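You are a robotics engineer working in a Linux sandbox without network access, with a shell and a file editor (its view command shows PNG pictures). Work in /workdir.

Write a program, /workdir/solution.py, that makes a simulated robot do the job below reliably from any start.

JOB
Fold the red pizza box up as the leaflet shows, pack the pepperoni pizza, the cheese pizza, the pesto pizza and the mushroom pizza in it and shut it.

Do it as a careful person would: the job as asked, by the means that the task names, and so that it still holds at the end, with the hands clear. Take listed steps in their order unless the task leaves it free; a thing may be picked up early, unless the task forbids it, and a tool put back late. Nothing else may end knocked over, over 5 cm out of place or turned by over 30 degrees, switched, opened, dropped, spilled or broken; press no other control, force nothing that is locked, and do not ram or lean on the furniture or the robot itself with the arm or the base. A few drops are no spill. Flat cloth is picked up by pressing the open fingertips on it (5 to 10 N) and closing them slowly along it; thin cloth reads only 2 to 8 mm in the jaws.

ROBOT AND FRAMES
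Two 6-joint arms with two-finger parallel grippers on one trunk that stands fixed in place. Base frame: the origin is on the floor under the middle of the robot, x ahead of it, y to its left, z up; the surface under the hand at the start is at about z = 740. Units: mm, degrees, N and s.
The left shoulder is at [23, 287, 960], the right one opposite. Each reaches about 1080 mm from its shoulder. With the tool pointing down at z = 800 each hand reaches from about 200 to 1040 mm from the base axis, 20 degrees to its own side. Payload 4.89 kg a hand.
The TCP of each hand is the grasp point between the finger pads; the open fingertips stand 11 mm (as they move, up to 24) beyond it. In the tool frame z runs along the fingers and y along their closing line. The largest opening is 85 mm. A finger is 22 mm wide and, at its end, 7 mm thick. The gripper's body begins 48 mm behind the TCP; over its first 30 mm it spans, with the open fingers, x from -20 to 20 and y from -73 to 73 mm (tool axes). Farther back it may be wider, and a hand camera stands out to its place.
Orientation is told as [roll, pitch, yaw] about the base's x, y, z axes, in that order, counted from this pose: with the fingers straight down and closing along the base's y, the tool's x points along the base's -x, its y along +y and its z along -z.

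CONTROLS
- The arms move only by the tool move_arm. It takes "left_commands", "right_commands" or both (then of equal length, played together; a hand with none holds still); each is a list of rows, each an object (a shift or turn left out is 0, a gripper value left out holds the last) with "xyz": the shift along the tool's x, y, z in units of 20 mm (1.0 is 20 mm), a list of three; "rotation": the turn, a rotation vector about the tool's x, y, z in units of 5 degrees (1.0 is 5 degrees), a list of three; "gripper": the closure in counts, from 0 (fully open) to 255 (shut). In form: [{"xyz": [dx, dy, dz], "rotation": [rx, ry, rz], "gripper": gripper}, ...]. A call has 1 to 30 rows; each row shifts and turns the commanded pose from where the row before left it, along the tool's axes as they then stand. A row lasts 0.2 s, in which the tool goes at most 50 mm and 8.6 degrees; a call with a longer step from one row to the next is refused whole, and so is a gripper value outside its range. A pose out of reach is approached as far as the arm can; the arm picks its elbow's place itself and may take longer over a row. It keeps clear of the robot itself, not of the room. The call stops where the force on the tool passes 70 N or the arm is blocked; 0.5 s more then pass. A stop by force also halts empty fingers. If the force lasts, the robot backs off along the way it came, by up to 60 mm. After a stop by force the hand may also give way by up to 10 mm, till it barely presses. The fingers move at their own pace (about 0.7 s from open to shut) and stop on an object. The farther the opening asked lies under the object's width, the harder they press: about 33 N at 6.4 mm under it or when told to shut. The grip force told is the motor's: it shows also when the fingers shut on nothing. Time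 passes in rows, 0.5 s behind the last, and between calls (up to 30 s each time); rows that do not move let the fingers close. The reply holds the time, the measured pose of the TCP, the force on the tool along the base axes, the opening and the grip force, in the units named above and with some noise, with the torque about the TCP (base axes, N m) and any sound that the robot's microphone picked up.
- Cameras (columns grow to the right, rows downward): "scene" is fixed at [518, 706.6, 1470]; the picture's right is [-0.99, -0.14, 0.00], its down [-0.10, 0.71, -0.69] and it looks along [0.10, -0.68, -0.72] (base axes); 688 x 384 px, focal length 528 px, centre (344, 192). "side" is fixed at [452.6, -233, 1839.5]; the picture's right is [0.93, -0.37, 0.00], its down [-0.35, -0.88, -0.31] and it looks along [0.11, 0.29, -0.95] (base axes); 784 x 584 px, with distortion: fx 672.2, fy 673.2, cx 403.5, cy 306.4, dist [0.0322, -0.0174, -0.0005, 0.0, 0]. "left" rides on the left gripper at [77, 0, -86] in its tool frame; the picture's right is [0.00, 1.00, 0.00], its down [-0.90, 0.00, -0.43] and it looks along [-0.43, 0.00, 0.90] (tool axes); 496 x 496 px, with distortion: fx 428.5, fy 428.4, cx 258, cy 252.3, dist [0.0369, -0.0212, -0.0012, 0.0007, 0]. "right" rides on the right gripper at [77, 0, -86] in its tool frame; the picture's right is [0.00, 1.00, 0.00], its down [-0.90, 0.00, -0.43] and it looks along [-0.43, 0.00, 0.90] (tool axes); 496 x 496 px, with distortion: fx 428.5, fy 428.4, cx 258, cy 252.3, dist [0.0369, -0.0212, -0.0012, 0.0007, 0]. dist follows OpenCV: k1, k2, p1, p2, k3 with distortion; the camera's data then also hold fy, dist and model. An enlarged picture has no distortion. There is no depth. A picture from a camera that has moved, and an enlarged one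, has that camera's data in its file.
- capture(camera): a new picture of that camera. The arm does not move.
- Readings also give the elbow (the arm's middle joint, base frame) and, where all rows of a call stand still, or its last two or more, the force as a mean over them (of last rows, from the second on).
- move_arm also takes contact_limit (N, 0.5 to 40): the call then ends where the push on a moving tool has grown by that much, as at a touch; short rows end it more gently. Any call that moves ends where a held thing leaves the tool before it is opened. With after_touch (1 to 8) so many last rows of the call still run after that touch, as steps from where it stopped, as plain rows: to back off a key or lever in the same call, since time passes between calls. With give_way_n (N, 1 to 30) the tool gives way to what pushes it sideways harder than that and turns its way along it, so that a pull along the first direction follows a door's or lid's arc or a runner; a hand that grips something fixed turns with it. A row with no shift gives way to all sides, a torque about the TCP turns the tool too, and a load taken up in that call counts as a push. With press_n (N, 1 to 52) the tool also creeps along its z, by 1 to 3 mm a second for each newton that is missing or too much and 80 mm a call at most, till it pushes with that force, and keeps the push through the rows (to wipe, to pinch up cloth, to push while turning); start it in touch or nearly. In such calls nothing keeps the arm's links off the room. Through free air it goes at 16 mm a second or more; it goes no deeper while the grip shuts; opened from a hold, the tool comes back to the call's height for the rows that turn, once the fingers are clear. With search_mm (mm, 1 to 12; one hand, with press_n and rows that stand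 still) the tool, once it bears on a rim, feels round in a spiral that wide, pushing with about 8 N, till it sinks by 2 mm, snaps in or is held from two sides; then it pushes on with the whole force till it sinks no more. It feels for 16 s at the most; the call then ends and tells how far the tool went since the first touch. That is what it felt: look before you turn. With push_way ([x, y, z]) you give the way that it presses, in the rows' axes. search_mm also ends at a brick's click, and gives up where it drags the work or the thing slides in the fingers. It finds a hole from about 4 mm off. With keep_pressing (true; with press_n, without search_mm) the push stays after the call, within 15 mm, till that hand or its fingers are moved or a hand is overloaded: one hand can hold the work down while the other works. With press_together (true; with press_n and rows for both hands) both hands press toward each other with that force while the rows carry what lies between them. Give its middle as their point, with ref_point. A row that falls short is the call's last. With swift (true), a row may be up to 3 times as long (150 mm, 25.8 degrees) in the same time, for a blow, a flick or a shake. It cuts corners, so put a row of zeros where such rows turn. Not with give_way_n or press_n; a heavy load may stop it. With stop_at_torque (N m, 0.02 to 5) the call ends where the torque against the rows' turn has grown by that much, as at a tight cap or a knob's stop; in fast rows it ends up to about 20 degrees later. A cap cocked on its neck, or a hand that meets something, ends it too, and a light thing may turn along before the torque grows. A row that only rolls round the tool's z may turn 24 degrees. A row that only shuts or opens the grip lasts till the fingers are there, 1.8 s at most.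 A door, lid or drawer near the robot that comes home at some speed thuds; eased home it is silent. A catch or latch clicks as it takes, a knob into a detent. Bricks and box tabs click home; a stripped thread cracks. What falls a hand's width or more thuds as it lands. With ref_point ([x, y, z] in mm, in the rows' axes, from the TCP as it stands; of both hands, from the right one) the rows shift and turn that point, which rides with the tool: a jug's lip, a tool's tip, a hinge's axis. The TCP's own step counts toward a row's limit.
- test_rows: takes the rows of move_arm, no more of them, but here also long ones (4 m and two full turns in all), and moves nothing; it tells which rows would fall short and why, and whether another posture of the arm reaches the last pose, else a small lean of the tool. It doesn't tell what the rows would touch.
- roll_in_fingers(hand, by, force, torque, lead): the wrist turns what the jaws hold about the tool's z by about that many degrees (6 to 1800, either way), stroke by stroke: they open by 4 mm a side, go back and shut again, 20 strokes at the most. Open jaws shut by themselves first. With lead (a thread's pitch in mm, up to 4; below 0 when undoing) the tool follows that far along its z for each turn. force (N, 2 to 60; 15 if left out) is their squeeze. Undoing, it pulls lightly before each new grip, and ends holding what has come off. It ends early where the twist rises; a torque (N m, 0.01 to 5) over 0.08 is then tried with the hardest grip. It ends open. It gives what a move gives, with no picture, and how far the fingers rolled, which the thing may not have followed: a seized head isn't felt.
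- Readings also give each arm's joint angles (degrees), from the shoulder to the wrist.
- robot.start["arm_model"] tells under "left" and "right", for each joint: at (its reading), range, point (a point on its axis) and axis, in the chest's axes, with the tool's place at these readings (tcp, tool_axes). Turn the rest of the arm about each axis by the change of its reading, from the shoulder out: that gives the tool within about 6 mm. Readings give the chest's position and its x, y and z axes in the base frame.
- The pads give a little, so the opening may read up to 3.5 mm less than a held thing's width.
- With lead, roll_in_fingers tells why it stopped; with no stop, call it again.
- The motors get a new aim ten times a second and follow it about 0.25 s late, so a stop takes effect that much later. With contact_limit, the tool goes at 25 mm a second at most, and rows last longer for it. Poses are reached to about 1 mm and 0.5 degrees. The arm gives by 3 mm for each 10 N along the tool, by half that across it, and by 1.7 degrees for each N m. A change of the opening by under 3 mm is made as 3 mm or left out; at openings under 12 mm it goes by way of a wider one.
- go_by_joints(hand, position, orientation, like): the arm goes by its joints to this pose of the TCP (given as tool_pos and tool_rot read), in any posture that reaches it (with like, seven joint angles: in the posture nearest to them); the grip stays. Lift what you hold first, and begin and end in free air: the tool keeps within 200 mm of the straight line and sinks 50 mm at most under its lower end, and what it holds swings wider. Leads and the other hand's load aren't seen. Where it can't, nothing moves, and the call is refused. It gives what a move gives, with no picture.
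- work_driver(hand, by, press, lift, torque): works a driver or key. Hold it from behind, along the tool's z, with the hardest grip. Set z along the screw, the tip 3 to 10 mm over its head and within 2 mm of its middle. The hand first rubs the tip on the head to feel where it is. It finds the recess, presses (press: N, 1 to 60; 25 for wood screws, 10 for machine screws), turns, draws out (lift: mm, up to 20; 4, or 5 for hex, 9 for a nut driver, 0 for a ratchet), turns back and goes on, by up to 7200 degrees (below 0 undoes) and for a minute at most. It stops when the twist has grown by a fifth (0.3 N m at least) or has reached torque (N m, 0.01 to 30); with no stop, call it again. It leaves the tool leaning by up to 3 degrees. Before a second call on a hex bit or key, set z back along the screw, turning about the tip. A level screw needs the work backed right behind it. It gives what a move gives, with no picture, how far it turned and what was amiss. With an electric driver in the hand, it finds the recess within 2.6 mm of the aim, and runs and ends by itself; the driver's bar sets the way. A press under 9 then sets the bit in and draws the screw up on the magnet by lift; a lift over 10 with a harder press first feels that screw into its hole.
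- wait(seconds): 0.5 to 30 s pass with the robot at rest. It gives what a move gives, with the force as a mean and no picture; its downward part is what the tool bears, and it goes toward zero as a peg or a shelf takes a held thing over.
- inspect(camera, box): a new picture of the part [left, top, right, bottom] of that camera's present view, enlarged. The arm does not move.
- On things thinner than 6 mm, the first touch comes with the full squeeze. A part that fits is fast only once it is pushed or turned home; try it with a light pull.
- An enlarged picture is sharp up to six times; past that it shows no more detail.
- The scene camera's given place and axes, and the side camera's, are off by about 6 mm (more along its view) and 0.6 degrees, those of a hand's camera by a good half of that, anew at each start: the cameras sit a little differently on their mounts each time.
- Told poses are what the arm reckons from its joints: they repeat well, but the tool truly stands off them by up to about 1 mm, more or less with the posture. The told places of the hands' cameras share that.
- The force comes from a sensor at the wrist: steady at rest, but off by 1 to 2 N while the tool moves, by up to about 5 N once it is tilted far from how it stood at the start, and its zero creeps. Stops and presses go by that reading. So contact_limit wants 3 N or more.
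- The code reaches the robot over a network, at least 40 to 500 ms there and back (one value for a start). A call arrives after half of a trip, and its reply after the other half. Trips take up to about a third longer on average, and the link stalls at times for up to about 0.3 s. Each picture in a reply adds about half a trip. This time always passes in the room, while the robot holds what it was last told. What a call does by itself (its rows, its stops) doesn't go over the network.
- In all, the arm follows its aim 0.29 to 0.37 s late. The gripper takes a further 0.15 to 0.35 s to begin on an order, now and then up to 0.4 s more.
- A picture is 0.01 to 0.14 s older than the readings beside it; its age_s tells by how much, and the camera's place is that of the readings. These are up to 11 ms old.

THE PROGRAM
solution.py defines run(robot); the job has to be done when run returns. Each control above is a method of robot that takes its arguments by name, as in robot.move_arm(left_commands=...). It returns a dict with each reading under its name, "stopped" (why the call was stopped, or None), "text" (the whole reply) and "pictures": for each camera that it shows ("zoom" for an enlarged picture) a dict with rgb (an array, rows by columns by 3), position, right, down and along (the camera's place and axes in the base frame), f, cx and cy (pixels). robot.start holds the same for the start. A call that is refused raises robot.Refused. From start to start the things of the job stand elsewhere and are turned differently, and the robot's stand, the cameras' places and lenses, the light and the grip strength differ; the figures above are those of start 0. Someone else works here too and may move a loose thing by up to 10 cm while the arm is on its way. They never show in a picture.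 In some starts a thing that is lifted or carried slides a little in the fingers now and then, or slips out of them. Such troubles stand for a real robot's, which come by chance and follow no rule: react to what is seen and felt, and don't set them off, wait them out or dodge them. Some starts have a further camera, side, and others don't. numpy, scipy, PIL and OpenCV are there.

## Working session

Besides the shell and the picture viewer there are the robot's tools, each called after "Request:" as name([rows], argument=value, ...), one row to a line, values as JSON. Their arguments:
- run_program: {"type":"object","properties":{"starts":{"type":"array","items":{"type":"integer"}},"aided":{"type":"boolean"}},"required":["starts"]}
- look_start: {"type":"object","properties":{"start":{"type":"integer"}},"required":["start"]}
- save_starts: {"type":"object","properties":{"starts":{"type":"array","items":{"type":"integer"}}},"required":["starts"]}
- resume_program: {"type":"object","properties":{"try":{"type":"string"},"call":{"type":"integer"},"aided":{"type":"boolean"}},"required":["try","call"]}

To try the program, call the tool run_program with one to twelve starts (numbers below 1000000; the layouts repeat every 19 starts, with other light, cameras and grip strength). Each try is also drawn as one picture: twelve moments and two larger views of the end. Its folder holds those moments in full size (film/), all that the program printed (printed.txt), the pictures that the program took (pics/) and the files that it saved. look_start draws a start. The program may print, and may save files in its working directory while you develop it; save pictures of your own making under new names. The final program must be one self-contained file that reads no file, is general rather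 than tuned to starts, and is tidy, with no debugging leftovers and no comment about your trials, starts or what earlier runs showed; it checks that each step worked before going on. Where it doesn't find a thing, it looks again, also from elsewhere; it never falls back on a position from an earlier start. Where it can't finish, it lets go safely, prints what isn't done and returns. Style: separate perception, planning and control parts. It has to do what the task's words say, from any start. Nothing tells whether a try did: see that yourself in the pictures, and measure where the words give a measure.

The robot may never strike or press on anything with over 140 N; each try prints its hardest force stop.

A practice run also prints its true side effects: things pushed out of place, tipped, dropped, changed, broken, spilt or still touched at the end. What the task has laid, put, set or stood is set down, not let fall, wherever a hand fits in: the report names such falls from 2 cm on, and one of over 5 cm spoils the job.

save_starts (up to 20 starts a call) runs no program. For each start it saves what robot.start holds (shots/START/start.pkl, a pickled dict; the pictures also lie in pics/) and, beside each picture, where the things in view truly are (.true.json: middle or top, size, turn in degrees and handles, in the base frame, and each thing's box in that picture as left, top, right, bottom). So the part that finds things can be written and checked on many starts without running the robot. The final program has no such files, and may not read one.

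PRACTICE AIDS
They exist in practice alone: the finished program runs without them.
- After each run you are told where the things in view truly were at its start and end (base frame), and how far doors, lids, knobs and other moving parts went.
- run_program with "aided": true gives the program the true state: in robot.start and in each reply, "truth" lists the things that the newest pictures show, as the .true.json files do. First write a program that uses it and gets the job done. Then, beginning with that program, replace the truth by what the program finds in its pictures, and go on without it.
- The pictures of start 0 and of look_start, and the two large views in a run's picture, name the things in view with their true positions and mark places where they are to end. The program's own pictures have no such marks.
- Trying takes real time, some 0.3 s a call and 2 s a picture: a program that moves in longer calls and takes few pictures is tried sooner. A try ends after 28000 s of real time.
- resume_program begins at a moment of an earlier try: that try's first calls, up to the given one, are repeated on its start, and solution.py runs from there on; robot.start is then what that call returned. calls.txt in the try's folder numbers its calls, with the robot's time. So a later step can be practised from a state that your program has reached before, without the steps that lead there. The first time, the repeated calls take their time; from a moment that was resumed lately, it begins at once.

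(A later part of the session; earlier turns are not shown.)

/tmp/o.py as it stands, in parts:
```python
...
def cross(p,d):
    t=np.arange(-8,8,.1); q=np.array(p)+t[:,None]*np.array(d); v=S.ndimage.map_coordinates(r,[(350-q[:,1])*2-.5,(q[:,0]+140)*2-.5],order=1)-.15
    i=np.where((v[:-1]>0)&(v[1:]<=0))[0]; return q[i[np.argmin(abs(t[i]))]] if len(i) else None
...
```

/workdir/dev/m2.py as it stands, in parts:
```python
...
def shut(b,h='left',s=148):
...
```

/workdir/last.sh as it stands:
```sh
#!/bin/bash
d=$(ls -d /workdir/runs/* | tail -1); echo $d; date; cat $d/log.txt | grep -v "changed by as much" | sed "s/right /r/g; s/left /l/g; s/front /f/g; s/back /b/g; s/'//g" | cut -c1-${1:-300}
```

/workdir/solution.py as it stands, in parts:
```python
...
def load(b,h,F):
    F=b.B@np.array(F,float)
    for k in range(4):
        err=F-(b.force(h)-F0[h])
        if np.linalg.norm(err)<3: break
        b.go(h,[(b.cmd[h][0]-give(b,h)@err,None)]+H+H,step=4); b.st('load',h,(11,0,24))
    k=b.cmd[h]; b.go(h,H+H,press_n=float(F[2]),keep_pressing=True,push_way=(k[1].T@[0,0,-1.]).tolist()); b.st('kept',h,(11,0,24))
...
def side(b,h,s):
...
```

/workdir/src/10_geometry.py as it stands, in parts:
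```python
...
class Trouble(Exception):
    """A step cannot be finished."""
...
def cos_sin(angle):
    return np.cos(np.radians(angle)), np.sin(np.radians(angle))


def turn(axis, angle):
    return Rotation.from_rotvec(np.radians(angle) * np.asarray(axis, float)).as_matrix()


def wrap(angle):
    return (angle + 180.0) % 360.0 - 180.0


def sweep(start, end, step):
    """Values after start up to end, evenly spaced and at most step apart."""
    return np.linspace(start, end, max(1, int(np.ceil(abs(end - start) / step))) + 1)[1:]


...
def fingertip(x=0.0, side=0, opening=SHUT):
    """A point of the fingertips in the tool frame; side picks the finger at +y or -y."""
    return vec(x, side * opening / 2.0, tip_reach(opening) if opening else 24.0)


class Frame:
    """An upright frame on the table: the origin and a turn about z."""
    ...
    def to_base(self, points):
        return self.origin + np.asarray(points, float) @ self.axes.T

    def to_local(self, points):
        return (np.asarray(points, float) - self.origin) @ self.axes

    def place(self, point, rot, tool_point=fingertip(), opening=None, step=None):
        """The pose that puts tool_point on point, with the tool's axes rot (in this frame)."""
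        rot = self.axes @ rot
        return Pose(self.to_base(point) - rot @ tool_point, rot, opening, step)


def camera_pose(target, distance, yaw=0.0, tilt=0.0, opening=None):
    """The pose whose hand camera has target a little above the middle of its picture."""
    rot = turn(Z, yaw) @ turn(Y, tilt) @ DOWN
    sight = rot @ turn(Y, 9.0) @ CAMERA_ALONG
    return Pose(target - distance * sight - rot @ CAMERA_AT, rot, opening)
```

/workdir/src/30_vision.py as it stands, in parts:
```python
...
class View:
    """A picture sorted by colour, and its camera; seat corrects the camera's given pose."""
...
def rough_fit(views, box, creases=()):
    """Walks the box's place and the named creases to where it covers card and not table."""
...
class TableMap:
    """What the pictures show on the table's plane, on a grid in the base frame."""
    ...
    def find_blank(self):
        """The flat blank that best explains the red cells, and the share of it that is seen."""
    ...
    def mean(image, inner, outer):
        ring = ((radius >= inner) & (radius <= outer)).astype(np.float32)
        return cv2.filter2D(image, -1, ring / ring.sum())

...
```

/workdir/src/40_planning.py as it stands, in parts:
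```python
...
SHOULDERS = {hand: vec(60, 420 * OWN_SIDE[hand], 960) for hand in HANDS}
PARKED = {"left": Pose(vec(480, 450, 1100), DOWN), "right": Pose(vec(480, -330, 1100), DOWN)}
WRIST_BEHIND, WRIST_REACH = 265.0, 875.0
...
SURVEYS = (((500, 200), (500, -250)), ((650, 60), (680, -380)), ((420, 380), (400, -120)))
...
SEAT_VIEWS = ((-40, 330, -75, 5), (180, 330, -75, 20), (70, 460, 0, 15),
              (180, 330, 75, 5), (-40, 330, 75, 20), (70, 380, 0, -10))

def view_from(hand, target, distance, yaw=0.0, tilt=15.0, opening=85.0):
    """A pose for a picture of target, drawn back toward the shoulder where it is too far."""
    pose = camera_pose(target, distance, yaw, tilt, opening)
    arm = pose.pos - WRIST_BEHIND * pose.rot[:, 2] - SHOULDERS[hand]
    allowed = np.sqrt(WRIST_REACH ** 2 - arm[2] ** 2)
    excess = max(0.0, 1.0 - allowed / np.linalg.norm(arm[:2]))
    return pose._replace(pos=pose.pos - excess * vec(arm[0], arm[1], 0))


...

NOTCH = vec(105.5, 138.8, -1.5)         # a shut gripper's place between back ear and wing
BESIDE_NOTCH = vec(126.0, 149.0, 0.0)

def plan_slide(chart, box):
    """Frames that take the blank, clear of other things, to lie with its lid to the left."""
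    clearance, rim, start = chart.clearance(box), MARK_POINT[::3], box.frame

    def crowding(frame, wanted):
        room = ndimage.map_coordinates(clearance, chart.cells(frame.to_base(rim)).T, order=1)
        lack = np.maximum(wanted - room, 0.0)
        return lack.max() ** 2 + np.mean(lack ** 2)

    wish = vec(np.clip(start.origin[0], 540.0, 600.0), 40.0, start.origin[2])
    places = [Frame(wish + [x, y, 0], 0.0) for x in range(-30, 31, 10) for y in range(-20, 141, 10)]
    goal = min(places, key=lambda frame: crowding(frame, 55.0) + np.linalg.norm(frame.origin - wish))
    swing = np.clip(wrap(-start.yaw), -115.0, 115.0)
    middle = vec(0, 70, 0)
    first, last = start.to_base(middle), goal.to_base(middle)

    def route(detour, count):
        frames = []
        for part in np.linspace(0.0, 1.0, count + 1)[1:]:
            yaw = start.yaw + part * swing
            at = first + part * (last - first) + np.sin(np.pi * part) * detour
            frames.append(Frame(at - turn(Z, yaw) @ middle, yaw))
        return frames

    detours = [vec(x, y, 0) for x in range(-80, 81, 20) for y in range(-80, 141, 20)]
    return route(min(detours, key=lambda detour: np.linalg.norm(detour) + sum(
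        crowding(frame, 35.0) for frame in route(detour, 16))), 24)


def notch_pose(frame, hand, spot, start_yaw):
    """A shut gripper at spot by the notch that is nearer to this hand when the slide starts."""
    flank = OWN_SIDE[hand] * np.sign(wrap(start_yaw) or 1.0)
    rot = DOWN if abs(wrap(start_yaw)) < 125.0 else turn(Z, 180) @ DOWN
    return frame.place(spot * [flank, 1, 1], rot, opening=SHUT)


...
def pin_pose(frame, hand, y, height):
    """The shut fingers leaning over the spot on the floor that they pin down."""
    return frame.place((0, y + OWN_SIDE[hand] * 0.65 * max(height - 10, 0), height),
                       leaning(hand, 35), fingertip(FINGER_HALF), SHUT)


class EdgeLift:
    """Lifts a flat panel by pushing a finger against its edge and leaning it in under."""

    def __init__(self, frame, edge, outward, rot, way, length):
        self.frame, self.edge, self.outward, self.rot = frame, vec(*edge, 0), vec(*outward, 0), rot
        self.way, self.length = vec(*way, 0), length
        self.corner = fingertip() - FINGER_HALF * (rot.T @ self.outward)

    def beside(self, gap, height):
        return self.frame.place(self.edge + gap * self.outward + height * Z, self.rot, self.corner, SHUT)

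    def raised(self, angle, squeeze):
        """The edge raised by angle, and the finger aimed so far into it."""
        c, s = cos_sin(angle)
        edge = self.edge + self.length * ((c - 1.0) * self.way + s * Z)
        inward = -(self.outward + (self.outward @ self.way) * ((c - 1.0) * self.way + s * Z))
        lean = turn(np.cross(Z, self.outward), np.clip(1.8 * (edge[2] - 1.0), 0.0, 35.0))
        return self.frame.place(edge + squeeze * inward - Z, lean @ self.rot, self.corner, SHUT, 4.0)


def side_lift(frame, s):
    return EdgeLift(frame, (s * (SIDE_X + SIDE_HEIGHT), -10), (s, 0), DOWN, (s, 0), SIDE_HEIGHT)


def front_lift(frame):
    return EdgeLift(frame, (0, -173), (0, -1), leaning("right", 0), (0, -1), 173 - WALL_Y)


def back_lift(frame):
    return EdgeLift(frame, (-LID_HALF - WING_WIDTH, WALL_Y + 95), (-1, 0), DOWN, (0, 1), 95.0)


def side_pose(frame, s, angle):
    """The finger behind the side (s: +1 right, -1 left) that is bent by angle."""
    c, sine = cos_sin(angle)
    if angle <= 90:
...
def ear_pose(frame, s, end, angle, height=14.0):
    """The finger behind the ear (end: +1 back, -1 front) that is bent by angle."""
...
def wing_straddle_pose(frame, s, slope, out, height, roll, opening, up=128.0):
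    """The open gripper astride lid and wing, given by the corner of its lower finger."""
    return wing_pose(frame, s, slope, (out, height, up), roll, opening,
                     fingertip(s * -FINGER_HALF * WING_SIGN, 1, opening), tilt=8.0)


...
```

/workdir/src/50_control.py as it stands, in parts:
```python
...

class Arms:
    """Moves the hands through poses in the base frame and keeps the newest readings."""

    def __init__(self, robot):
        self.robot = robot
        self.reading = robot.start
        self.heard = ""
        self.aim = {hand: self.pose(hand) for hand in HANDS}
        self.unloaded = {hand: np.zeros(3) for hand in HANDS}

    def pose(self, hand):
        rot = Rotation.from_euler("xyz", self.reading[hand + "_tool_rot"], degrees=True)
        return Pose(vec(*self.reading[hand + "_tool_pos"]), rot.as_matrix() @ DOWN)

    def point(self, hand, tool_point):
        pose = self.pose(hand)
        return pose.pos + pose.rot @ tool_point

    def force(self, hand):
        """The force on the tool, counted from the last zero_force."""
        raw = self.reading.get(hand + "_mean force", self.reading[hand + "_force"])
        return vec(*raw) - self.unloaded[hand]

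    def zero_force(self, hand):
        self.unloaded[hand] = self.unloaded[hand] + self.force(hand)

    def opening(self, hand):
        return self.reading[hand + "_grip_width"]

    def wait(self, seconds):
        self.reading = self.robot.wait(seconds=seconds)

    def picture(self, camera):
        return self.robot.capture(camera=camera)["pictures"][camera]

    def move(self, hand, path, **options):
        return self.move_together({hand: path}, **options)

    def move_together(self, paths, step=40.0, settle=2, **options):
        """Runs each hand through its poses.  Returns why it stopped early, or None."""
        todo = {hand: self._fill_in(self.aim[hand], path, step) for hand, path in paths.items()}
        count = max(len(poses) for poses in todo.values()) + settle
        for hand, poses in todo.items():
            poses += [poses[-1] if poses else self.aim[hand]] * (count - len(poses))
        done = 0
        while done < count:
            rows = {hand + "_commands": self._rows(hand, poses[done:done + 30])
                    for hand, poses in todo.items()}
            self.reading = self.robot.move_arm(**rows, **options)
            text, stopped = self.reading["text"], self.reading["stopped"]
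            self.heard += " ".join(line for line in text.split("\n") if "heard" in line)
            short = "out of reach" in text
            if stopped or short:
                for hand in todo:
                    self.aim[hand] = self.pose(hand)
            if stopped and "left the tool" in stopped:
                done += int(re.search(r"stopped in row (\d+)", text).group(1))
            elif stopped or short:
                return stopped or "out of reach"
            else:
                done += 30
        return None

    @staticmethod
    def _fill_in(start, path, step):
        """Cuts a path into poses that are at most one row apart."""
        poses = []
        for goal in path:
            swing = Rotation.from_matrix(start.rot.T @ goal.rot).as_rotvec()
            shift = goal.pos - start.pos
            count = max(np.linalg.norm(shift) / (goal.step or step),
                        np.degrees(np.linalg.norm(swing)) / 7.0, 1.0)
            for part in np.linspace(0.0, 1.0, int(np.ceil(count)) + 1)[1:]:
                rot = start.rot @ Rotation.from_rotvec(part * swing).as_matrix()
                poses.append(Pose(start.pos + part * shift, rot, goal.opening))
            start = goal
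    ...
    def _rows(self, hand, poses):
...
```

```bash
cd /workdir; python3 - <<'EOF'
p='src/40_planning.py'; s=open(p).read()
s=s.replace("fingertip(s * -FINGER_HALF * WING_SIGN, 1, opening)","fingertip(s * FINGER_HALF, 1, opening)")
a=s.index('class EdgeLift:'); b=s.index('def side_lift')
s=s[:a]+'''class EdgeLift:
    """Lifts a flat panel by pushing a finger against its edge and leaning it in under.

    edge is where the finger pushes and outward that edge's normal; the edge lies length
    along way from the crease that is to bend.
    """

    def __init__(self, frame, edge, outward, rot, way, length):
        self.frame, self.edge, self.outward, self.rot = frame, vec(*edge, 0), vec(*outward, 0), rot
        self.way, self.length = vec(*way, 0), length
        self.corner = fingertip() - FINGER_HALF * (rot.T @ self.outward)

    def _swing(self, angle):
        c, s = cos_sin(angle)
        return (c - 1.0) * self.way + s * Z

    def beside(self, gap, height):
        return self.frame.place(self.edge + gap * self.outward + height * Z, self.rot, self.corner, SHUT)

    def raised(self, angle):
        edge = self.edge + self.length * self._swing(angle)
        lean = turn(np.cross(Z, self.outward), np.clip(1.8 * (edge[2] - 1.0), 0.0, 35.0))
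        under = np.interp(edge[2], (12.0, 32.0), (1.0, 7.0))
        return self.frame.place(edge, lean @ self.rot, self.corner - under * Z, SHUT, 4.0)

    def push_back(self, angle):
        """The way in which the edge pushes back on the finger."""
        return self.frame.axes @ (self.outward + (self.outward @ self.way) * self._swing(angle))

    def gap(self, corner):
        """How far outside the flat edge the finger's corner stands."""
        return (self.frame.to_local(corner) - self.edge) @ self.outward


'''+s[b:]
open(p,'w').write(s)

p='src/50_control.py'; s=open(p).read()
a=s.index('    def move(self'); b=s.index('    @staticmethod')
s=s[:a]+'''    def move(self, hand, path, **options):
        self.move_together({hand: path}, **options)

    def move_together(self, paths, **options):
        stopped = self._run(paths, **options)
        if stopped:
            raise Trouble("the arm was stopped (%s)" % stopped)

    def touch(self, hand, pose, limit=3.0):
        """Moves toward pose until the hand meets something; tells whether it did."""
        return self._run({hand: [pose]}, settle=0, contact_limit=limit) is not None

    def nudge(self, hand, shift, step=6.0, **options):
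        aim = self.aim[hand]
        self.move(hand, [Pose(aim.pos + shift, aim.rot, step=step)], **options)

    def grip(self, hand, opening):
        self.move(hand, [self.aim[hand]._replace(opening=opening)], settle=5)

    def give(self, hand, force):
        """How far the arm gives to a force on the tool."""
        out = (self.aim[hand].pos - SHOULDERS[hand]) * [1, 1, 0]
        axes = np.column_stack([out, np.cross(Z, out)]) / np.linalg.norm(out)
        axes = np.column_stack([axes, Z])
        return axes @ COMPLIANCE @ axes.T @ force

    def against(self, hand, pose, force):
        """The aim at which the hand stands at pose while this force acts on it."""
        return pose._replace(pos=pose.pos - self.give(hand, force))

    def bear(self, hand, force):
        """Loads a hand that is in touch until this force acts on it, and keeps it pressing."""
        for _ in range(4):
            missing = force - self.force(hand)
            if np.linalg.norm(missing) < 2.5:
                break
            self.nudge(hand, -self.give(hand, missing), step=4.0, settle=4)
        self.move(hand, [], settle=4, press_n=float(force[2]), keep_pressing=True,
                  push_way=(self.aim[hand].rot.T @ -Z).tolist())

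    def unload(self, hand):
        """Takes the load off a pressing hand and lifts it clear."""
        self.nudge(hand, self.give(hand, self.force(hand)) + 10.0 * Z)
        self.aim[hand] = self.pose(hand)

    def _run(self, paths, step=40.0, settle=2, **options):
        """Runs each hand through its poses.  Returns why it stopped early, or None."""
        todo = {hand: self._fill_in(self.aim[hand], path, step) for hand, path in paths.items()}
        count = max(len(poses) for poses in todo.values()) + settle
        for hand, poses in todo.items():
            poses += [poses[-1] if poses else self.aim[hand]] * (count - len(poses))
        done = 0
        while done < count:
            rows = {hand + "_commands": self._rows(hand, poses[done:done + 30])
                    for hand, poses in todo.items()}
            self.reading = self.robot.move_arm(**rows, **options)
            text, stopped = self.reading["text"], self.reading["stopped"]
            self.clicks += sum(line.count("click") for line in text.split("\\n") if "heard" in line)
            short = "out of reach" in text
            if stopped or short:
                for hand in todo:
                    self.aim[hand] = self.pose(hand)
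            if stopped and "left the tool" in stopped:
                done += int(re.search(r"stopped in row (\\d+)", text).group(1))
            elif stopped or short:
                return stopped or "out of reach"
            else:
                done += 30
        return None

'''+s[b:]
s=s.replace('self.heard = ""','self.clicks = 0')
s=s.replace('class Arms:','''# mm a newton: away from the shoulder, across that, and up.
COMPLIANCE = vec((0.40, 0.0, 0.12), (0.0, 0.35, 0.0), (0.12, 0.0, 0.58))


class Arms:''')
open(p,'w').write(s)
EOF
cat > src/60_job.py <<'EOF'
# ======================================================================================
# The job
# ======================================================================================

TRIES = 3
TABLE_HEIGHT = 740.0
SIDES = {"right side": 1, "left side": -1}
PIN_FORCE, LIGHT_PIN_FORCE = 48.0, 30.0


class Job:
    """The steps of the leaflet, each followed by a look or a feel whether it worked."""

    def __init__(self, robot):
        self.arms = Arms(robot)
        self.seats = {hand: np.zeros(6) for hand in HANDS}
        self.table = TABLE_HEIGHT
        self.box = None
        self.pins = {}          # the hands that press on the box, and the y at which they do

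    @property
    def frame(self):
        return self.box.frame

    # ---- looking ----------------------------------------------------------------------

    def view(self, hand, pose=None):
        if pose is not None:
            self.arms.move(hand, [pose])
        return View(self.arms.picture(hand), self.seats[hand])

    def park(self, hand):
        self.arms.move(hand, [PARKED[hand]])

    def survey(self):
        """Finds the flat blank and charts the table around it."""
        views = []
        for spots in SURVEYS:
            self.arms.move_together({hand: [view_from(hand, vec(*spot, self.table), 600.0, tilt=10.0)]
                                     for hand, spot in zip(HANDS, spots)})
            views += [self.view(hand) for hand in HANDS]
            chart = TableMap(views, self.table)
            self.box, seen = chart.find_blank()
            if seen > 0.75:
                return chart
        raise Trouble("the flat box is not to be seen")

    def learn_seat(self, hand):
        """Fits the flat blank and the seat of the hand's camera to views from all round."""
        views = [self.view(hand, view_from(hand, self.frame.to_base((0, y, 0)), distance, yaw, tilt))
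                 for y, distance, yaw, tilt in SEAT_VIEWS]
        fit = fit_box(views, rough_fit(views[2:3], self.box), learn_seat=True)
        if min(fit.support) < 25 or sum(fit.support) < 400:
            return False
        self.box, self.seats[hand] = fit.box, fit.seat
        return True

    def look(self, hand, y, creases=(), distance=380.0):
        """Brings the box's place and the bends of these creases up to date."""
        views = []
        for shift, yaw, tilt in ((0, 0, 15), (30, -25, 0), (-20, 25, 25)):
            target = self.frame.to_base((0, y + OWN_SIDE[hand] * shift, 0))
            views.append(self.view(hand, view_from(hand, target, distance, self.frame.yaw + yaw, tilt)))
            fit = fit_box(views, rough_fit(views, self.box, creases), creases)
            if min(fit.support) > 40 and fit.spread[:3].max() < 0.6:
                self.box = fit.box
                return
        raise Trouble("the box is not to be made out")

    # ---- pinning ----------------------------------------------------------------------

    def pin(self, hand, y, force):
        """Presses the box's floor onto the table with the hand's shut fingers."""
        arms = self.arms
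        arms.move(hand, [pin_pose(self.frame, hand, y, height) for height in (200, 50, 9)])
        arms.zero_force(hand)
        self.pins[hand] = y
        if not arms.touch(hand, pin_pose(self.frame, hand, y, -5), 4.0):
            raise Trouble("the box's floor was not felt")
        arms.bear(hand, force * Z)

    def unpin(self, hand):
        self.arms.unload(hand)
        y = self.pins.pop(hand)
        self.arms.move(hand, [pin_pose(self.frame, hand, y, height) for height in (25, 70, 200)])
        self.park(hand)

    # ---- laying the blank ready -------------------------------------------------------

    def lay_ready(self):
        """Slides the blank to lie across the table with its lid to the left."""
        for _ in range(TRIES + 2):
            chart = self.survey()
            self.park("right")
            if self.learn_seat("left") and self.slide(plan_slide(chart, self.box)):
                self.park("left")
                if self.learn_seat("right"):
                    self.park("right")
                    if self.learn_seat("left") and abs(wrap(self.frame.yaw)) < 6.0:
                        return
        raise Trouble("the flat box could not be laid ready")

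    def slide(self, route):
        """Leads the blank along route, caged by a shut gripper in a notch on either side."""
        arms, start = self.arms, self.frame

        def go(frames, spot, **options):
            arms.move_together({hand: [notch_pose(frame, hand, spot, start.yaw) for frame in frames]
                                for hand in HANDS}, **options)

        for hand in HANDS:
            arms.move(hand, [notch_pose(start, hand, BESIDE_NOTCH + height * Z, start.yaw)
                             for height in (220, 60)])
        fit = fit_box([self.view("left")], self.box)
        in_place = fit.support[0] > 15 and np.linalg.norm(fit.box.frame.origin - start.origin) < 6.0
        if in_place:
            go([start], BESIDE_NOTCH + 10 * Z)
            for hand in HANDS:
                arms.touch(hand, notch_pose(start, hand, BESIDE_NOTCH - 10 * Z, start.yaw))
            go([start], vec(BESIDE_NOTCH[0] - 8, NOTCH[1] + 3, NOTCH[2]), step=5.0, settle=0)
            go([start], NOTCH, step=4.0, settle=0)
            go(route, NOTCH, step=12.0)
            self.box = Box(route[-1])
            go([self.frame], NOTCH + [8, 2, 4], step=4.0, settle=0)
        go([self.frame], BESIDE_NOTCH + 200 * Z)
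        return in_place

    # ---- folding ----------------------------------------------------------------------

    def lift(self, hand, lift, thrust, angle):
        """Raises a flat panel by angle; tells whether the finger still carries it."""
        arms = self.arms
        arms.move(hand, [lift.beside(6, 90), lift.beside(6, 8)])
        arms.zero_force(hand)
        for _ in range(TRIES):
            arms.move(hand, [lift.beside(6, -1)], step=4.0, settle=0)
            for _ in range(2):
                arms.move(hand, [arms.against(hand, lift.raised(0), thrust * lift.push_back(0))])
                felt = arms.force(hand) @ lift.push_back(0) > 3.0
                gap = lift.gap(arms.point(hand, lift.corner)) if felt else -2.5
                lift.edge = lift.edge + gap * lift.outward
                if abs(gap) < 0.6:
                    break
            arms.move(hand, [
                arms.against(hand, lift.raised(a), np.interp(a, (15, 40), (thrust, 4.0)) * lift.push_back(a))
                for a in sweep(0, angle, 4.0)])
            if np.linalg.norm(arms.force(hand)) > 1.8:
                return True
            arms.move(hand, [lift.beside(6, lift.length), lift.beside(6, 8)])
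        return False

    def fold_sides(self):
        arms = self.arms
        self.pin("right", -28, PIN_FORCE)
        self.look("left", 90)
        for name, s in SIDES.items():
            for _ in range(TRIES):
                lift = side_lift(self.frame, s)
                self.lift("left", lift, 16.0, 60)
                arms.move("left", [lift.beside(4, 20), self.frame.place(
                    (s * 126, 45, 12), DOWN, fingertip(s * FINGER_HALF))]
                          + [side_pose(self.frame, s, a) for a in sweep(29, 156, 6)])
                arms.wait(8.0)
                arms.move("left", [side_pose(self.frame, s, a) for a in sweep(156, 70, 8)]
                          + [self.frame.place((s * 120, 45, 100), DOWN)])
                self.box.bends[name] = 90.0
                self.look("left", 90, [side for side in SIDES if side in self.box.bends])
                if self.box.bends[name] > 78.0:
                    break
            else:
                raise Trouble("the %s does not stay up" % name)

    def fold_ear(self, hand, name, s, end):
        """Bends an ear in so far that it springs back to square."""
        arms = self.arms
        for _ in range(TRIES):
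            arms.move(hand, [ear_pose(self.frame, s, end, -30, height) for height in (100, 14)])
            arms.zero_force(hand)
            arms.move(hand, [ear_pose(self.frame, s, end, a) for a in sweep(-30, 153, 8)])
            arms.wait(8.0)
            bent = np.linalg.norm(arms.force(hand)[:2]) > 1.5
            arms.move(hand, [ear_pose(self.frame, s, end, a) for a in sweep(153, 75, 10)]
                      + [ear_pose(self.frame, s, end, 75, 100)])
            if bent:
                self.box.bends[name] = 90.0
                return
        raise Trouble("the %s was not felt" % name)

    def fold_ears(self):
        self.arms.bear("right", LIGHT_PIN_FORCE * Z)
        self.fold_ear("left", "left back ear", -1, 1)
        self.fold_ear("left", "right back ear", 1, 1)
        self.unpin("right")
        self.look("left", 40, list(SIDES))
        self.pin("left", 28, LIGHT_PIN_FORCE)
        self.look("right", -80, list(SIDES))
        self.fold_ear("right", "left front ear", -1, -1)
        self.fold_ear("right", "right front ear", 1, -1)
        self.look("right", -80, list(SIDES))

    def steps(self):
        return [("laying the box ready", self.lay_ready),
                ("folding the sides", self.fold_sides),
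                ("folding the ears", self.fold_ears)]

    def let_go(self):
        """Leaves the work as it stands and takes both hands clear."""
        for hand in HANDS:
            try:
                if hand in self.pins:
                    self.unpin(hand)
                self.arms.nudge(hand, max(0.0, self.table + 300 - self.arms.aim[hand].pos[2]) * Z, 20.0)
            except (Trouble, self.arms.robot.Refused) as trouble:
                print("The %s hand could not be taken clear: %s." % (hand, trouble))


def run(robot):
    job = Job(robot)
    steps = job.steps()
    for index, (_, step) in enumerate(steps):
        try:
            step()
        except (Trouble, robot.Refused) as trouble:
            print("Not done: %s; %s." % (", ".join(name for name, _ in steps[index:]), trouble))
            break
    else:
        print("The box is folded, packed and shut.")
    job.let_go()
EOF
cat > dev/wrap.py <<'EOF'


# ---------------- development wrapper ----------------
import pickle, sys, time as _time
np.set_printoptions(precision=1, suppress=True, linewidth=220)
LOG = open('log.txt', 'w')
def log(*a): print(*a, file=LOG, flush=True)
TR = {}; FRESH = set(); NCALL = [0]; SHOWN = {}
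SHORT = lambda n: ''.join(w[0] for w in n.split()) if ' ' in n else n
def tframe():
    t = TR.get('red pizza box')
    if not t: return None
    L = {'left side': (-81.5, 0), 'right side': (81.5, 0), 'back wall': (0, 86.6), 'front wall': (0, -86.6)}
    A = [(0, 0)]; B = [t['centre'][:2]]
    for n, p in L.items():
        if 'red pizza box ' + n in FRESH: A.append(p); B.append(TR['red pizza box ' + n]['pivot'][:2])
    A = np.array(A, float); B = np.array(B, float); y = t['yaw']
    if len(A) > 2:
        a = A - A.mean(0); c = B - B.mean(0)
        y += np.clip(wrap(np.degrees(np.arctan2((a[:, 0] * c[:, 1] - a[:, 1] * c[:, 0]).sum(), (a * c).sum())) - y), -.5, .5)
    return Frame([*(B - A @ turn(Z, y)[:2, :2].T).mean(0), 740], y)
def tbends(): return {n[14:].replace('lid ', '').replace('lid', 'lid'): t['now'] for n, t in TR.items() if 'now' in t and n in FRESH}
class Spy:
    def __init__(s, r): s.r = r; s.Refused = r.Refused; s.start = r.start; s.take(r.start)
    def take(s, r):
        if r.get('truth'):
            FRESH.clear()
            for t in r['truth']: TR[t['name']] = t; FRESH.add(t['name'])
        return r
    def __getattr__(s, k):
        def f(**kw):
            NCALL[0] += 1; r = s.take(getattr(s.r, k)(**kw))
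            for l in r['text'].split('\n'):
                if 'heard' in l or 'stopped' in l or 'reach' in l or 'keep' in l and 'clear' in l: log('   #', l[:170])
            return r
        return f
_run0 = Arms._run
def _run(self, paths, **kw):
    r = _run0(self, paths, **kw); F = tframe() or (JOB[0].box.frame if JOB[0].box else None)
    f = sys._getframe(1)
    while f.f_code.co_name in ('move', 'move_together', 'nudge', 'go', 'grip'): f = f.f_back
    if F and f.f_code.co_name not in ('view', 'park', 'survey'):
        b = tbends(); ch = {SHORT(n): round(v) for n, v in b.items() if abs(v - SHOWN.get(n, 0)) > 1.5}; SHOWN.update({n: v for n, v in b.items() if SHORT(n) in ch})
        j = JOB[0].box.frame
        log('  ', NCALL[0], f.f_code.co_name, *[x for h in paths for x in (h[0], F.to_local(self.point(h, fingertip())), self.force(h) @ F.axes, self.opening(h))], ch or '', 'box', j.to_local(F.origin)[:2], round(wrap(F.yaw - j.yaw), 1))
    return r
Arms._run = _run
_fit0 = fit_box
def fit_box(views, box, creases=(), **kw):
    fit = _fit0(views, box, creases, **kw); F = tframe(); b = tbends()
    log(' FIT', sys._getframe(1).f_code.co_name, 'err', *((F.to_local(fit.box.frame.origin)[:2], round(wrap(fit.box.frame.yaw - F.yaw), 1)) if F else (fit.box.frame.origin, fit.box.frame.yaw)), {SHORT(n): (round(fit.box.bends[n], 1), b.get(n)) for n in creases} or '', 'spread', fit.spread, fit.support, fit.seat if kw else '')
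    return fit
JOB = [None]
_steps0 = Job.steps
def steps(self):
    JOB[0] = self; out = []
    for i, (name, fn) in enumerate(_steps0(self)):
        if not FIRST <= i <= LAST: continue
        def g(name=name, fn=fn, i=i):
            F = tframe(); log('STEP', i, name, 'call', NCALL[0], 't', self.arms.reading['t'], *((F.origin, round(F.yaw, 1)) if F else ()))
            pickle.dump(({k: v for k, v in vars(self).items() if k not in ('arms', 'box')}, self.box and (self.frame.origin, self.frame.yaw, self.box.bends), {h: tuple(p) for h, p in self.arms.aim.items()}, self.arms.unloaded, NCALL[0]), open('state%d.pkl' % i, 'wb'))
            fn()
            if i == LAST: g(name='end', fn=lambda: None, i=i + 1)
        out.append((name, g))
    if FIRST:
        d, b, aim, self.arms.unloaded, NCALL[0] = pickle.load(open('/workdir/runs/%s/state%d.pkl' % (STATE, FIRST), 'rb'))
        vars(self).update(d); self.box = Box(Frame(b[0], b[1]), b[2]); self.arms.aim = {h: Pose(*p) for h, p in aim.items()}
    return out
Job.steps = steps
_main = run
def run(robot):
    spy = Spy(robot)
    if 'left_tool_pos' not in robot.start: spy.start = spy.wait(seconds=0.5)
    _main(spy)
EOF
cat > build.sh <<'EOF'
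#!/bin/bash
# build.sh final | build.sh FIRST LAST [STATE]
cd /workdir
python3 - "$@" <<'PY'
import glob,sys
s='\n\n'.join(open(f).read() for f in sorted(glob.glob('src/*.py')))
if sys.argv[1]!='final':
    s+='\nFIRST,LAST,STATE=%s,%s,%r\n'%(sys.argv[1],sys.argv[2],(sys.argv+[''])[3])+open('dev/wrap.py').read()
compile(s,'solution.py','exec'); open('solution.py','w').write(s)
PY
EOF
chmod +x build.sh; ./build.sh 0 2
```

```text
(no output)
```

Request:
run_program(starts=[0], aided=true)

```text
start 0: the program ran to its end; ended at 68 s after 30 calls; force stops 0; side effects: none; picture: runs/045_start0/film.png
truly, at the start (base frame, mm): red pizza box middle [496.0, 100.0, 741.0], turned -105.0 degrees; pepperoni pizza middle [626.0, -300.0, 753.0], turned 74.0 degrees; red pizza box inside top [498.0, 99.0, 743.0], turned -105.0 degrees; cheese pizza middle [650.0, -216.0, 753.0], turned 114.0 degrees; pesto pizza middle [541.0, -276.0, 753.0], turned 154.0 degrees; mushroom pizza middle [566.0, -191.0, 753.0], turned -166.0 degrees; red pizza box left back ear middle [626.0, 170.0, 741.0], turned to 0.0 degrees (shut 90.0, open 0.0); red pizza box back wall middle [600.0, 72.0, 741.0], turned to -0.0 degrees (shut 90.0, open 0.0); red pizza box left lid wing middle [725.0, 133.0, 741.0], turned to 0.0 degrees (shut 90.0, open 0.0); red pizza box lid middle [698.0, 45.0, 741.0], turned to 0.0 degrees (shut 90.0, open 0.0); red pizza box left side middle [523.0, 198.0, 741.0], turned to 0.0 degrees (shut 90.0, open 0.0); red pizza box right back ear middle [572.0, -27.0, 741.0], turned to 0.0 degrees (shut 90.0, open 0.0); red pizza box right lid wing middle [676.0, -45.0, 741.0], turned to 0.0 degrees (shut 90.0, open 0.0); red pizza box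 lid flap middle [792.0, 19.0, 741.0], turned to 0.0 degrees (shut 90.0, open 0.0); red pizza box right side middle [469.0, 1.0, 741.0], turned to 0.0 degrees (shut 90.0, open 0.0); pizza project tray middle [596.0, -246.0, 748.0], turned 74.0 degrees
truly, at the end (base frame, mm): red pizza box middle [538.0, 122.0, 742.0], turned -21.0 degrees; pepperoni pizza middle [626.0, -300.0, 753.0], turned 74.0 degrees; red pizza box inside top [539.0, 124.0, 743.0], turned -21.0 degrees; cheese pizza middle [650.0, -216.0, 753.0], turned 114.0 degrees; pesto pizza middle [541.0, -276.0, 753.0], turned 154.0 degrees; mushroom pizza middle [566.0, -191.0, 753.0], turned -166.0 degrees; red pizza box right back ear middle [672.0, 185.0, 742.0], turned to 1.0 degrees (shut 90.0, open 0.0); red pizza box right lid wing middle [701.0, 287.0, 742.0], turned to 0.6 degrees (shut 90.0, open 0.0); red pizza box back wall middle [577.0, 222.0, 742.0], turned to -0.0 degrees (shut 90.0, open 0.0); red pizza box lid middle [613.0, 317.0, 741.0], turned to 0.0 degrees (shut 90.0, open 0.0); red pizza box right side middle [634.0, 85.0, 742.0], turned to 0.2 degrees (shut 90.0, open 0.0); red pizza box lid flap middle [648.0, 408.0, 742.0], turned to 0.0 degrees (shut 90.0, open 0.0); red pizza box left lid wing middle [528.0, 353.0, 742.0], turned to 0.1 degrees (shut 90.0, open 0.0); red pizza box left back ear middle [481.0, 258.0, 742.0], turned to 1.4 degrees (shut 90.0, open 0.0); red pizza box left side middle [443.0, 159.0, 742.0], turned to 0.0 degrees (shut 90.0, open 0.0); red pizza box right front ear middle [594.0, -16.0, 742.0], turned to 0.0 degrees (shut 90.0, open 0.0)
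truly, parts that move: red pizza box left back ear turns from 90 (shut) to 0 (open) degrees: 0 at the start, 0 to 1.4 on the way, 1.4 at the end; red pizza box back wall turns from 90 (shut) to 0 (open) degrees: -0 at the start, -0.1 to -0 on the way, -0 at the end; red pizza box left lid wing turns from 90 (shut) to 0 (open) degrees: 0 at the start, 0 to 0.1 on the way, 0.1 at the end; red pizza box lid turns from 90 (shut) to 0 (open) degrees: 0 at the start, 0 to 0.1 on the way, 0 at the end; red pizza box left side turns from 90 (shut) to 0 (open) degrees: 0 at the start, -0.1 to 0 on the way, 0 at the end; red pizza box right back ear turns from 90 (shut) to 0 (open) degrees: 0 at the start, 0 to 1 on the way, 1 at the end; red pizza box right lid wing turns from 90 (shut) to 0 (open) degrees: 0 at the start, 0 to 0.7 on the way, 0.6 at the end; red pizza box lid flap turns from 90 (shut) to 0 (open) degrees: 0 at the start, 0 to 0 on the way, 0 at the end
Not done: laying the box ready, folding the sides, folding the ears; the arm was stopped (out of reach).
The right hand could not be taken clear: the arm was stopped (out of reach).
```

```bash
cd /workdir; ./last.sh | cut -c1-200
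```

```text
/workdir/runs/045_start0
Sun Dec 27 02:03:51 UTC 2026
STEP 0 laying the box ready call 0 t 0.0 [496.4  99.7 740. ] -105.3
 FIT learn_seat err [ 0.3 -1. ] 0.1  spread [0.1 0.1 0. ] [121, 138, 207, 149, 135, 190] [-0.4  1.2  1.5 -0.   0.2 -0.4]
   17 slide l [-125.4  148.6   59.9] [-0.1 -0.  -0. ] 0.0  box [-0.2  1. ] -0.0
   18 slide r [126.5 149.   59.1] [-0.9  0.2  0.2] 0.0  box [-0.2  1. ] -0.0
 FIT slide err [ 0.6 -0.3] 0.3  spread [0.2 0.2 0.1] [41] 
   20 slide l [-125.3  148.7   10.5] [-1.   0.   0.5] 0.0 r [126.8 148.7   9.3] [-0.9  0.1  0.3] 0.0  box [-0.2  1. ] -0.0
   21 touch l [-125.5  149.1   -0.4] [-0.6  0.4  1.7] 0.0  box [-0.2  1. ] -0.0
   22 touch r [126.5 148.9   0. ] [-0.7 -0.5  1.9] 0.0  box [-0.2  1. ] -0.0
   23 slide l [-118.1  140.6   -0.2] [-1.7  1.   2.7] 0.0 r [118.9 142.   -0.1] [2.5 1.8 5. ] 0.0  box [-0.2  1. ] -0.0
   24 slide l [-105.8  137.9   -0.5] [-2.8 -0.   2.4] 0.0 r [106.1 138.1   0. ] [2.5 0.2 5.8] 0.0  box [-0.2  1. ] -0.0
   26 slide l [-134.1   66.3   -0.4] [-5.5 -1.1  6.7] 0.0 r [ 66.7 141.1   2.7] [4.  0.9 7.5] 0.0  box [-29.6  31.8] 84.4
   27 slide l [-143.5   62.9    1.8] [0.7 0.5 0.1] 0.0 r [ 68.7 142.8   3.2] [-0.7  0.3  1.1] 0.0  box [-2. 32.] -20.9
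   # rhand out of reach, approached as far as the arm can: row 5 (row 5: joint 3 at its end (1 is at the shoulder); short by 8.0 mm and 0.0 degrees)
   28 slide l [-158.4   65.7  199.8] [-0.   0.4 -0.1] 0.0 r [ 77.  153.1 192.3] [-1.3  0.7 -0.1] 0.0  box [-2. 32.] -20.9
   29 let_go l [-158.1   66.1  275.9] [-0.3  0.2  0.2] 0.0  box [-2. 32.] -20.9
   # rhand out of reach, approached as far as the arm can: row 1 (row 1: joint 3 at its end (1 is at the shoulder); short by 9.0 mm and 0.0 degrees)
   30 let_go r [ 76.4 150.9 200.4] [-0.1  0.9 -0.1] 0.0  box [-2. 32.] -20.9
```

```bash
cd /workdir; python3 - <<'EOF'
p='src/40_planning.py'; s=open(p).read()
a=s.index('def view_from'); b=s.index('# ======================================================================================\n# Planning: sliding')
s=s[:a]+'''def wrist_span(hand, pose):
    return pose.pos - WRIST_BEHIND * pose.rot[:, 2] - SHOULDERS[hand]


def within_reach(hand, pose):
    """The pose, drawn back level toward the shoulder where it is too far from it."""
    span = wrist_span(hand, pose)
    allowed = np.sqrt(WRIST_REACH ** 2 - span[2] ** 2)
    excess = max(0.0, 1.0 - allowed / np.linalg.norm(span[:2]))
    return pose._replace(pos=pose.pos - excess * span * [1, 1, 0])


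def view_from(hand, target, distance, yaw=0.0, tilt=15.0, opening=85.0):
    return within_reach(hand, camera_pose(target, distance, yaw, tilt, opening))


'''+s[b:]
a=s.index('NOTCH = vec'); b=s.index('def plan_slide')
s=s[:a]+'''# The blank is caged by two shut grippers, across its diagonal: the left one in the notch
# between back ear and wing, the right one in the corner between front ear and inner wall.
CAGE = {"left": vec(-106.0, 138.8, -2.0), "right": vec(91.0, -142.6, -2.0)}
CAGE_ENTRY = {"left": vec(-20.0, 10.0, 0.0), "right": vec(12.0, -12.0, 0.0)}


'''+s[b:]
a=s.index('def notch_pose'); b=s.index('# ======================================================================================\n# Planning: the folds')
s=s[:a]+'''def cage_pose(frame, hand, grip, out=0.0, up=0.0):
    """A hand in the cage (out = 0) or clear of it (out = 1); grip is from plan_cage."""
    flank, spin = grip
    spot = (CAGE[hand] + out * CAGE_ENTRY[hand]) * [flank, 1, 1] + up * Z
    return frame.place(spot, turn(Z, spin) @ DOWN, opening=SHUT)


def plan_cage(route):
    """Of the two diagonals the one that stretches the arms less, and the grippers' turn."""
    spin = 0.0 if abs(wrap(route[0].yaw)) < 125.0 else 180.0
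    return min(((1, spin), (-1, spin)), key=lambda grip: max(
        np.linalg.norm(wrist_span(hand, cage_pose(frame, hand, grip))) for frame in route for hand in HANDS))


'''+s[b:]
s=s.replace("for frame in route(detour, 16))), 24)","for frame in route(detour, 16))), 36)")
open(p,'w').write(s)
p='src/60_job.py'; s=open(p).read()
a=s.index('    def slide(self'); b=s.index('    # ---- folding')
s=s[:a]+'''    def slide(self, route):
        """Leads the caged blank along route, unless it no longer lies where it was seen."""
        arms, start, grip = self.arms, self.frame, plan_cage(route)

        def go(frames, out, up, **options):
            arms.move_together({hand: [cage_pose(frame, hand, grip, out, up) for frame in frames]
                                for hand in HANDS}, **options)

        for hand in HANDS:
            arms.move(hand, [within_reach(hand, cage_pose(start, hand, grip, 1, 200)),
                             cage_pose(start, hand, grip, 1, 60)])
        fit = fit_box([self.view("left")], self.box)
        in_place = fit.support[0] > 15 and np.linalg.norm(fit.box.frame.origin - start.origin) < 6.0
        if in_place:
            go([start], 1, 12)
            for hand in HANDS:
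                arms.touch(hand, cage_pose(start, hand, grip, 1, -8))
            go([start], 0, 0, step=4.0)
            go(route, 0, 0, step=8.0)
            self.box = Box(route[-1])
            go([self.frame], 0.5, 4, step=4.0, settle=0)
        go([self.frame], 0.5, 150)
        return in_place

'''+s[b:]
s=s.replace('''                self.arms.nudge(hand, max(0.0, self.table + 300 - self.arms.aim[hand].pos[2]) * Z, 20.0)
''','''                pose = self.arms.aim[hand]
                clear = Pose(vec(*pose.pos[:2], max(pose.pos[2], self.table + 300.0)), pose.rot)
                self.arms.move(hand, [within_reach(hand, clear)], step=20.0)
''')
open(p,'w').write(s)
EOF
./build.sh 0 2
```

```text
(no output)
```

Request:
run_program(starts=[0], aided=true)

```text
start 0: the program ran to its end; ended at 522 s after 211 calls; force stops 0; side effects: none; picture: runs/046_start0/film.png
truly, at the start (base frame, mm): red pizza box middle [496.0, 100.0, 741.0], turned -105.0 degrees; pepperoni pizza middle [626.0, -300.0, 753.0], turned 74.0 degrees; red pizza box inside top [498.0, 99.0, 743.0], turned -105.0 degrees; cheese pizza middle [650.0, -216.0, 753.0], turned 114.0 degrees; pesto pizza middle [541.0, -276.0, 753.0], turned 154.0 degrees; mushroom pizza middle [566.0, -191.0, 753.0], turned -166.0 degrees; red pizza box left back ear middle [626.0, 170.0, 741.0], turned to 0.0 degrees (shut 90.0, open 0.0); red pizza box back wall middle [600.0, 72.0, 741.0], turned to -0.0 degrees (shut 90.0, open 0.0); red pizza box left lid wing middle [725.0, 133.0, 741.0], turned to 0.0 degrees (shut 90.0, open 0.0); red pizza box lid middle [698.0, 45.0, 741.0], turned to 0.0 degrees (shut 90.0, open 0.0); red pizza box left side middle [523.0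, 198.0, 741.0], turned to 0.0 degrees (shut 90.0, open 0.0); red pizza box right back ear middle [572.0, -27.0, 741.0], turned to 0.0 degrees (shut 90.0, open 0.0); red pizza box right lid wing middle [676.0, -45.0, 741.0], turned to 0.0 degrees (shut 90.0, open 0.0); red pizza box lid flap middle [792.0, 19.0, 741.0], turned to 0.0 degrees (shut 90.0, open 0.0); red pizza box right side middle [469.0, 1.0, 741.0], turned to 0.0 degrees (shut 90.0, open 0.0); pizza project tray middle [596.0, -246.0, 748.0], turned 74.0 degrees
truly, at the end (base frame, mm): red pizza box middle [581.0, 99.0, 741.0], turned 0.0 degrees; pepperoni pizza middle [626.0, -300.0, 753.0], turned 74.0 degrees; red pizza box inside top [581.0, 101.0, 743.0], turned 0.0 degrees; cheese pizza middle [650.0, -216.0, 753.0], turned 114.0 degrees; pesto pizza middle [541.0, -276.0, 753.0], turned 154.0 degrees; mushroom pizza middle [566.0, -191.0, 753.0], turned -166.0 degrees; red pizza box left back ear middle [521.0, 183.0, 765.0], turned to 90.5 degrees (shut 90.0, open 0.0); red pizza box left side middle [497.0, 100.0, 762.0], turned to 81.2 degrees (shut 90.0, open 0.0); red pizza box back wall middle [582.0, 206.0, 742.0], turned to 0.0 degrees (shut 90.0, open 0.0); red pizza box right back ear middle [669.0, 205.0, 761.0], turned to -9.0 degrees (shut 90.0, open 0.0); red pizza box left lid wing middle [491.0, 312.0, 742.0], turned to 0.0 degrees (shut 90.0, open 0.0); red pizza box lid middle [583.0, 308.0, 742.0], turned to -0.0 degrees (shut 90.0, open 0.0); red pizza box right side middle [665.0, 98.0, 762.0], turned to 85.2 degrees (shut 90.0, open 0.0); red pizza box right lid wing middle [676.0, 310.0, 742.0], turned to 0.0 degrees (shut 90.0, open 0.0); red pizza box left front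 ear middle [491.0, -9.0, 761.0], turned to -10.7 degrees (shut 90.0, open 0.0); red pizza box lid flap middle [584.0, 406.0, 741.0], turned to 0.0 degrees (shut 90.0, open 0.0)
truly, parts that move: red pizza box left back ear turns from 90 (shut) to 0 (open) degrees: 0 at the start, -24.5 to 151.3 on the way, 90.5 at the end; red pizza box back wall turns from 90 (shut) to 0 (open) degrees: -0 at the start, -0 to 0.3 on the way, 0 at the end; red pizza box left lid wing turns from 90 (shut) to 0 (open) degrees: 0 at the start, 0 to 0 on the way, 0 at the end; red pizza box lid turns from 90 (shut) to 0 (open) degrees: 0 at the start, 0 to 0 on the way, -0 at the end; red pizza box left side turns from 90 (shut) to 0 (open) degrees: 0 at the start, 0 to 144.7 on the way, 81.2 at the end; red pizza box right back ear turns from 90 (shut) to 0 (open) degrees: 0 at the start, -21.9 to 0.1 on the way, -9 at the end; red pizza box right lid wing turns from 90 (shut) to 0 (open) degrees: 0 at the start, 0 to 0 on the way, 0 at the end; red pizza box lid flap turns from 90 (shut) to 0 (open) degrees: 0 at the start, 0 to 0 on the way, 0 at the end
Not done: folding the ears; the left back ear was not felt.
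```

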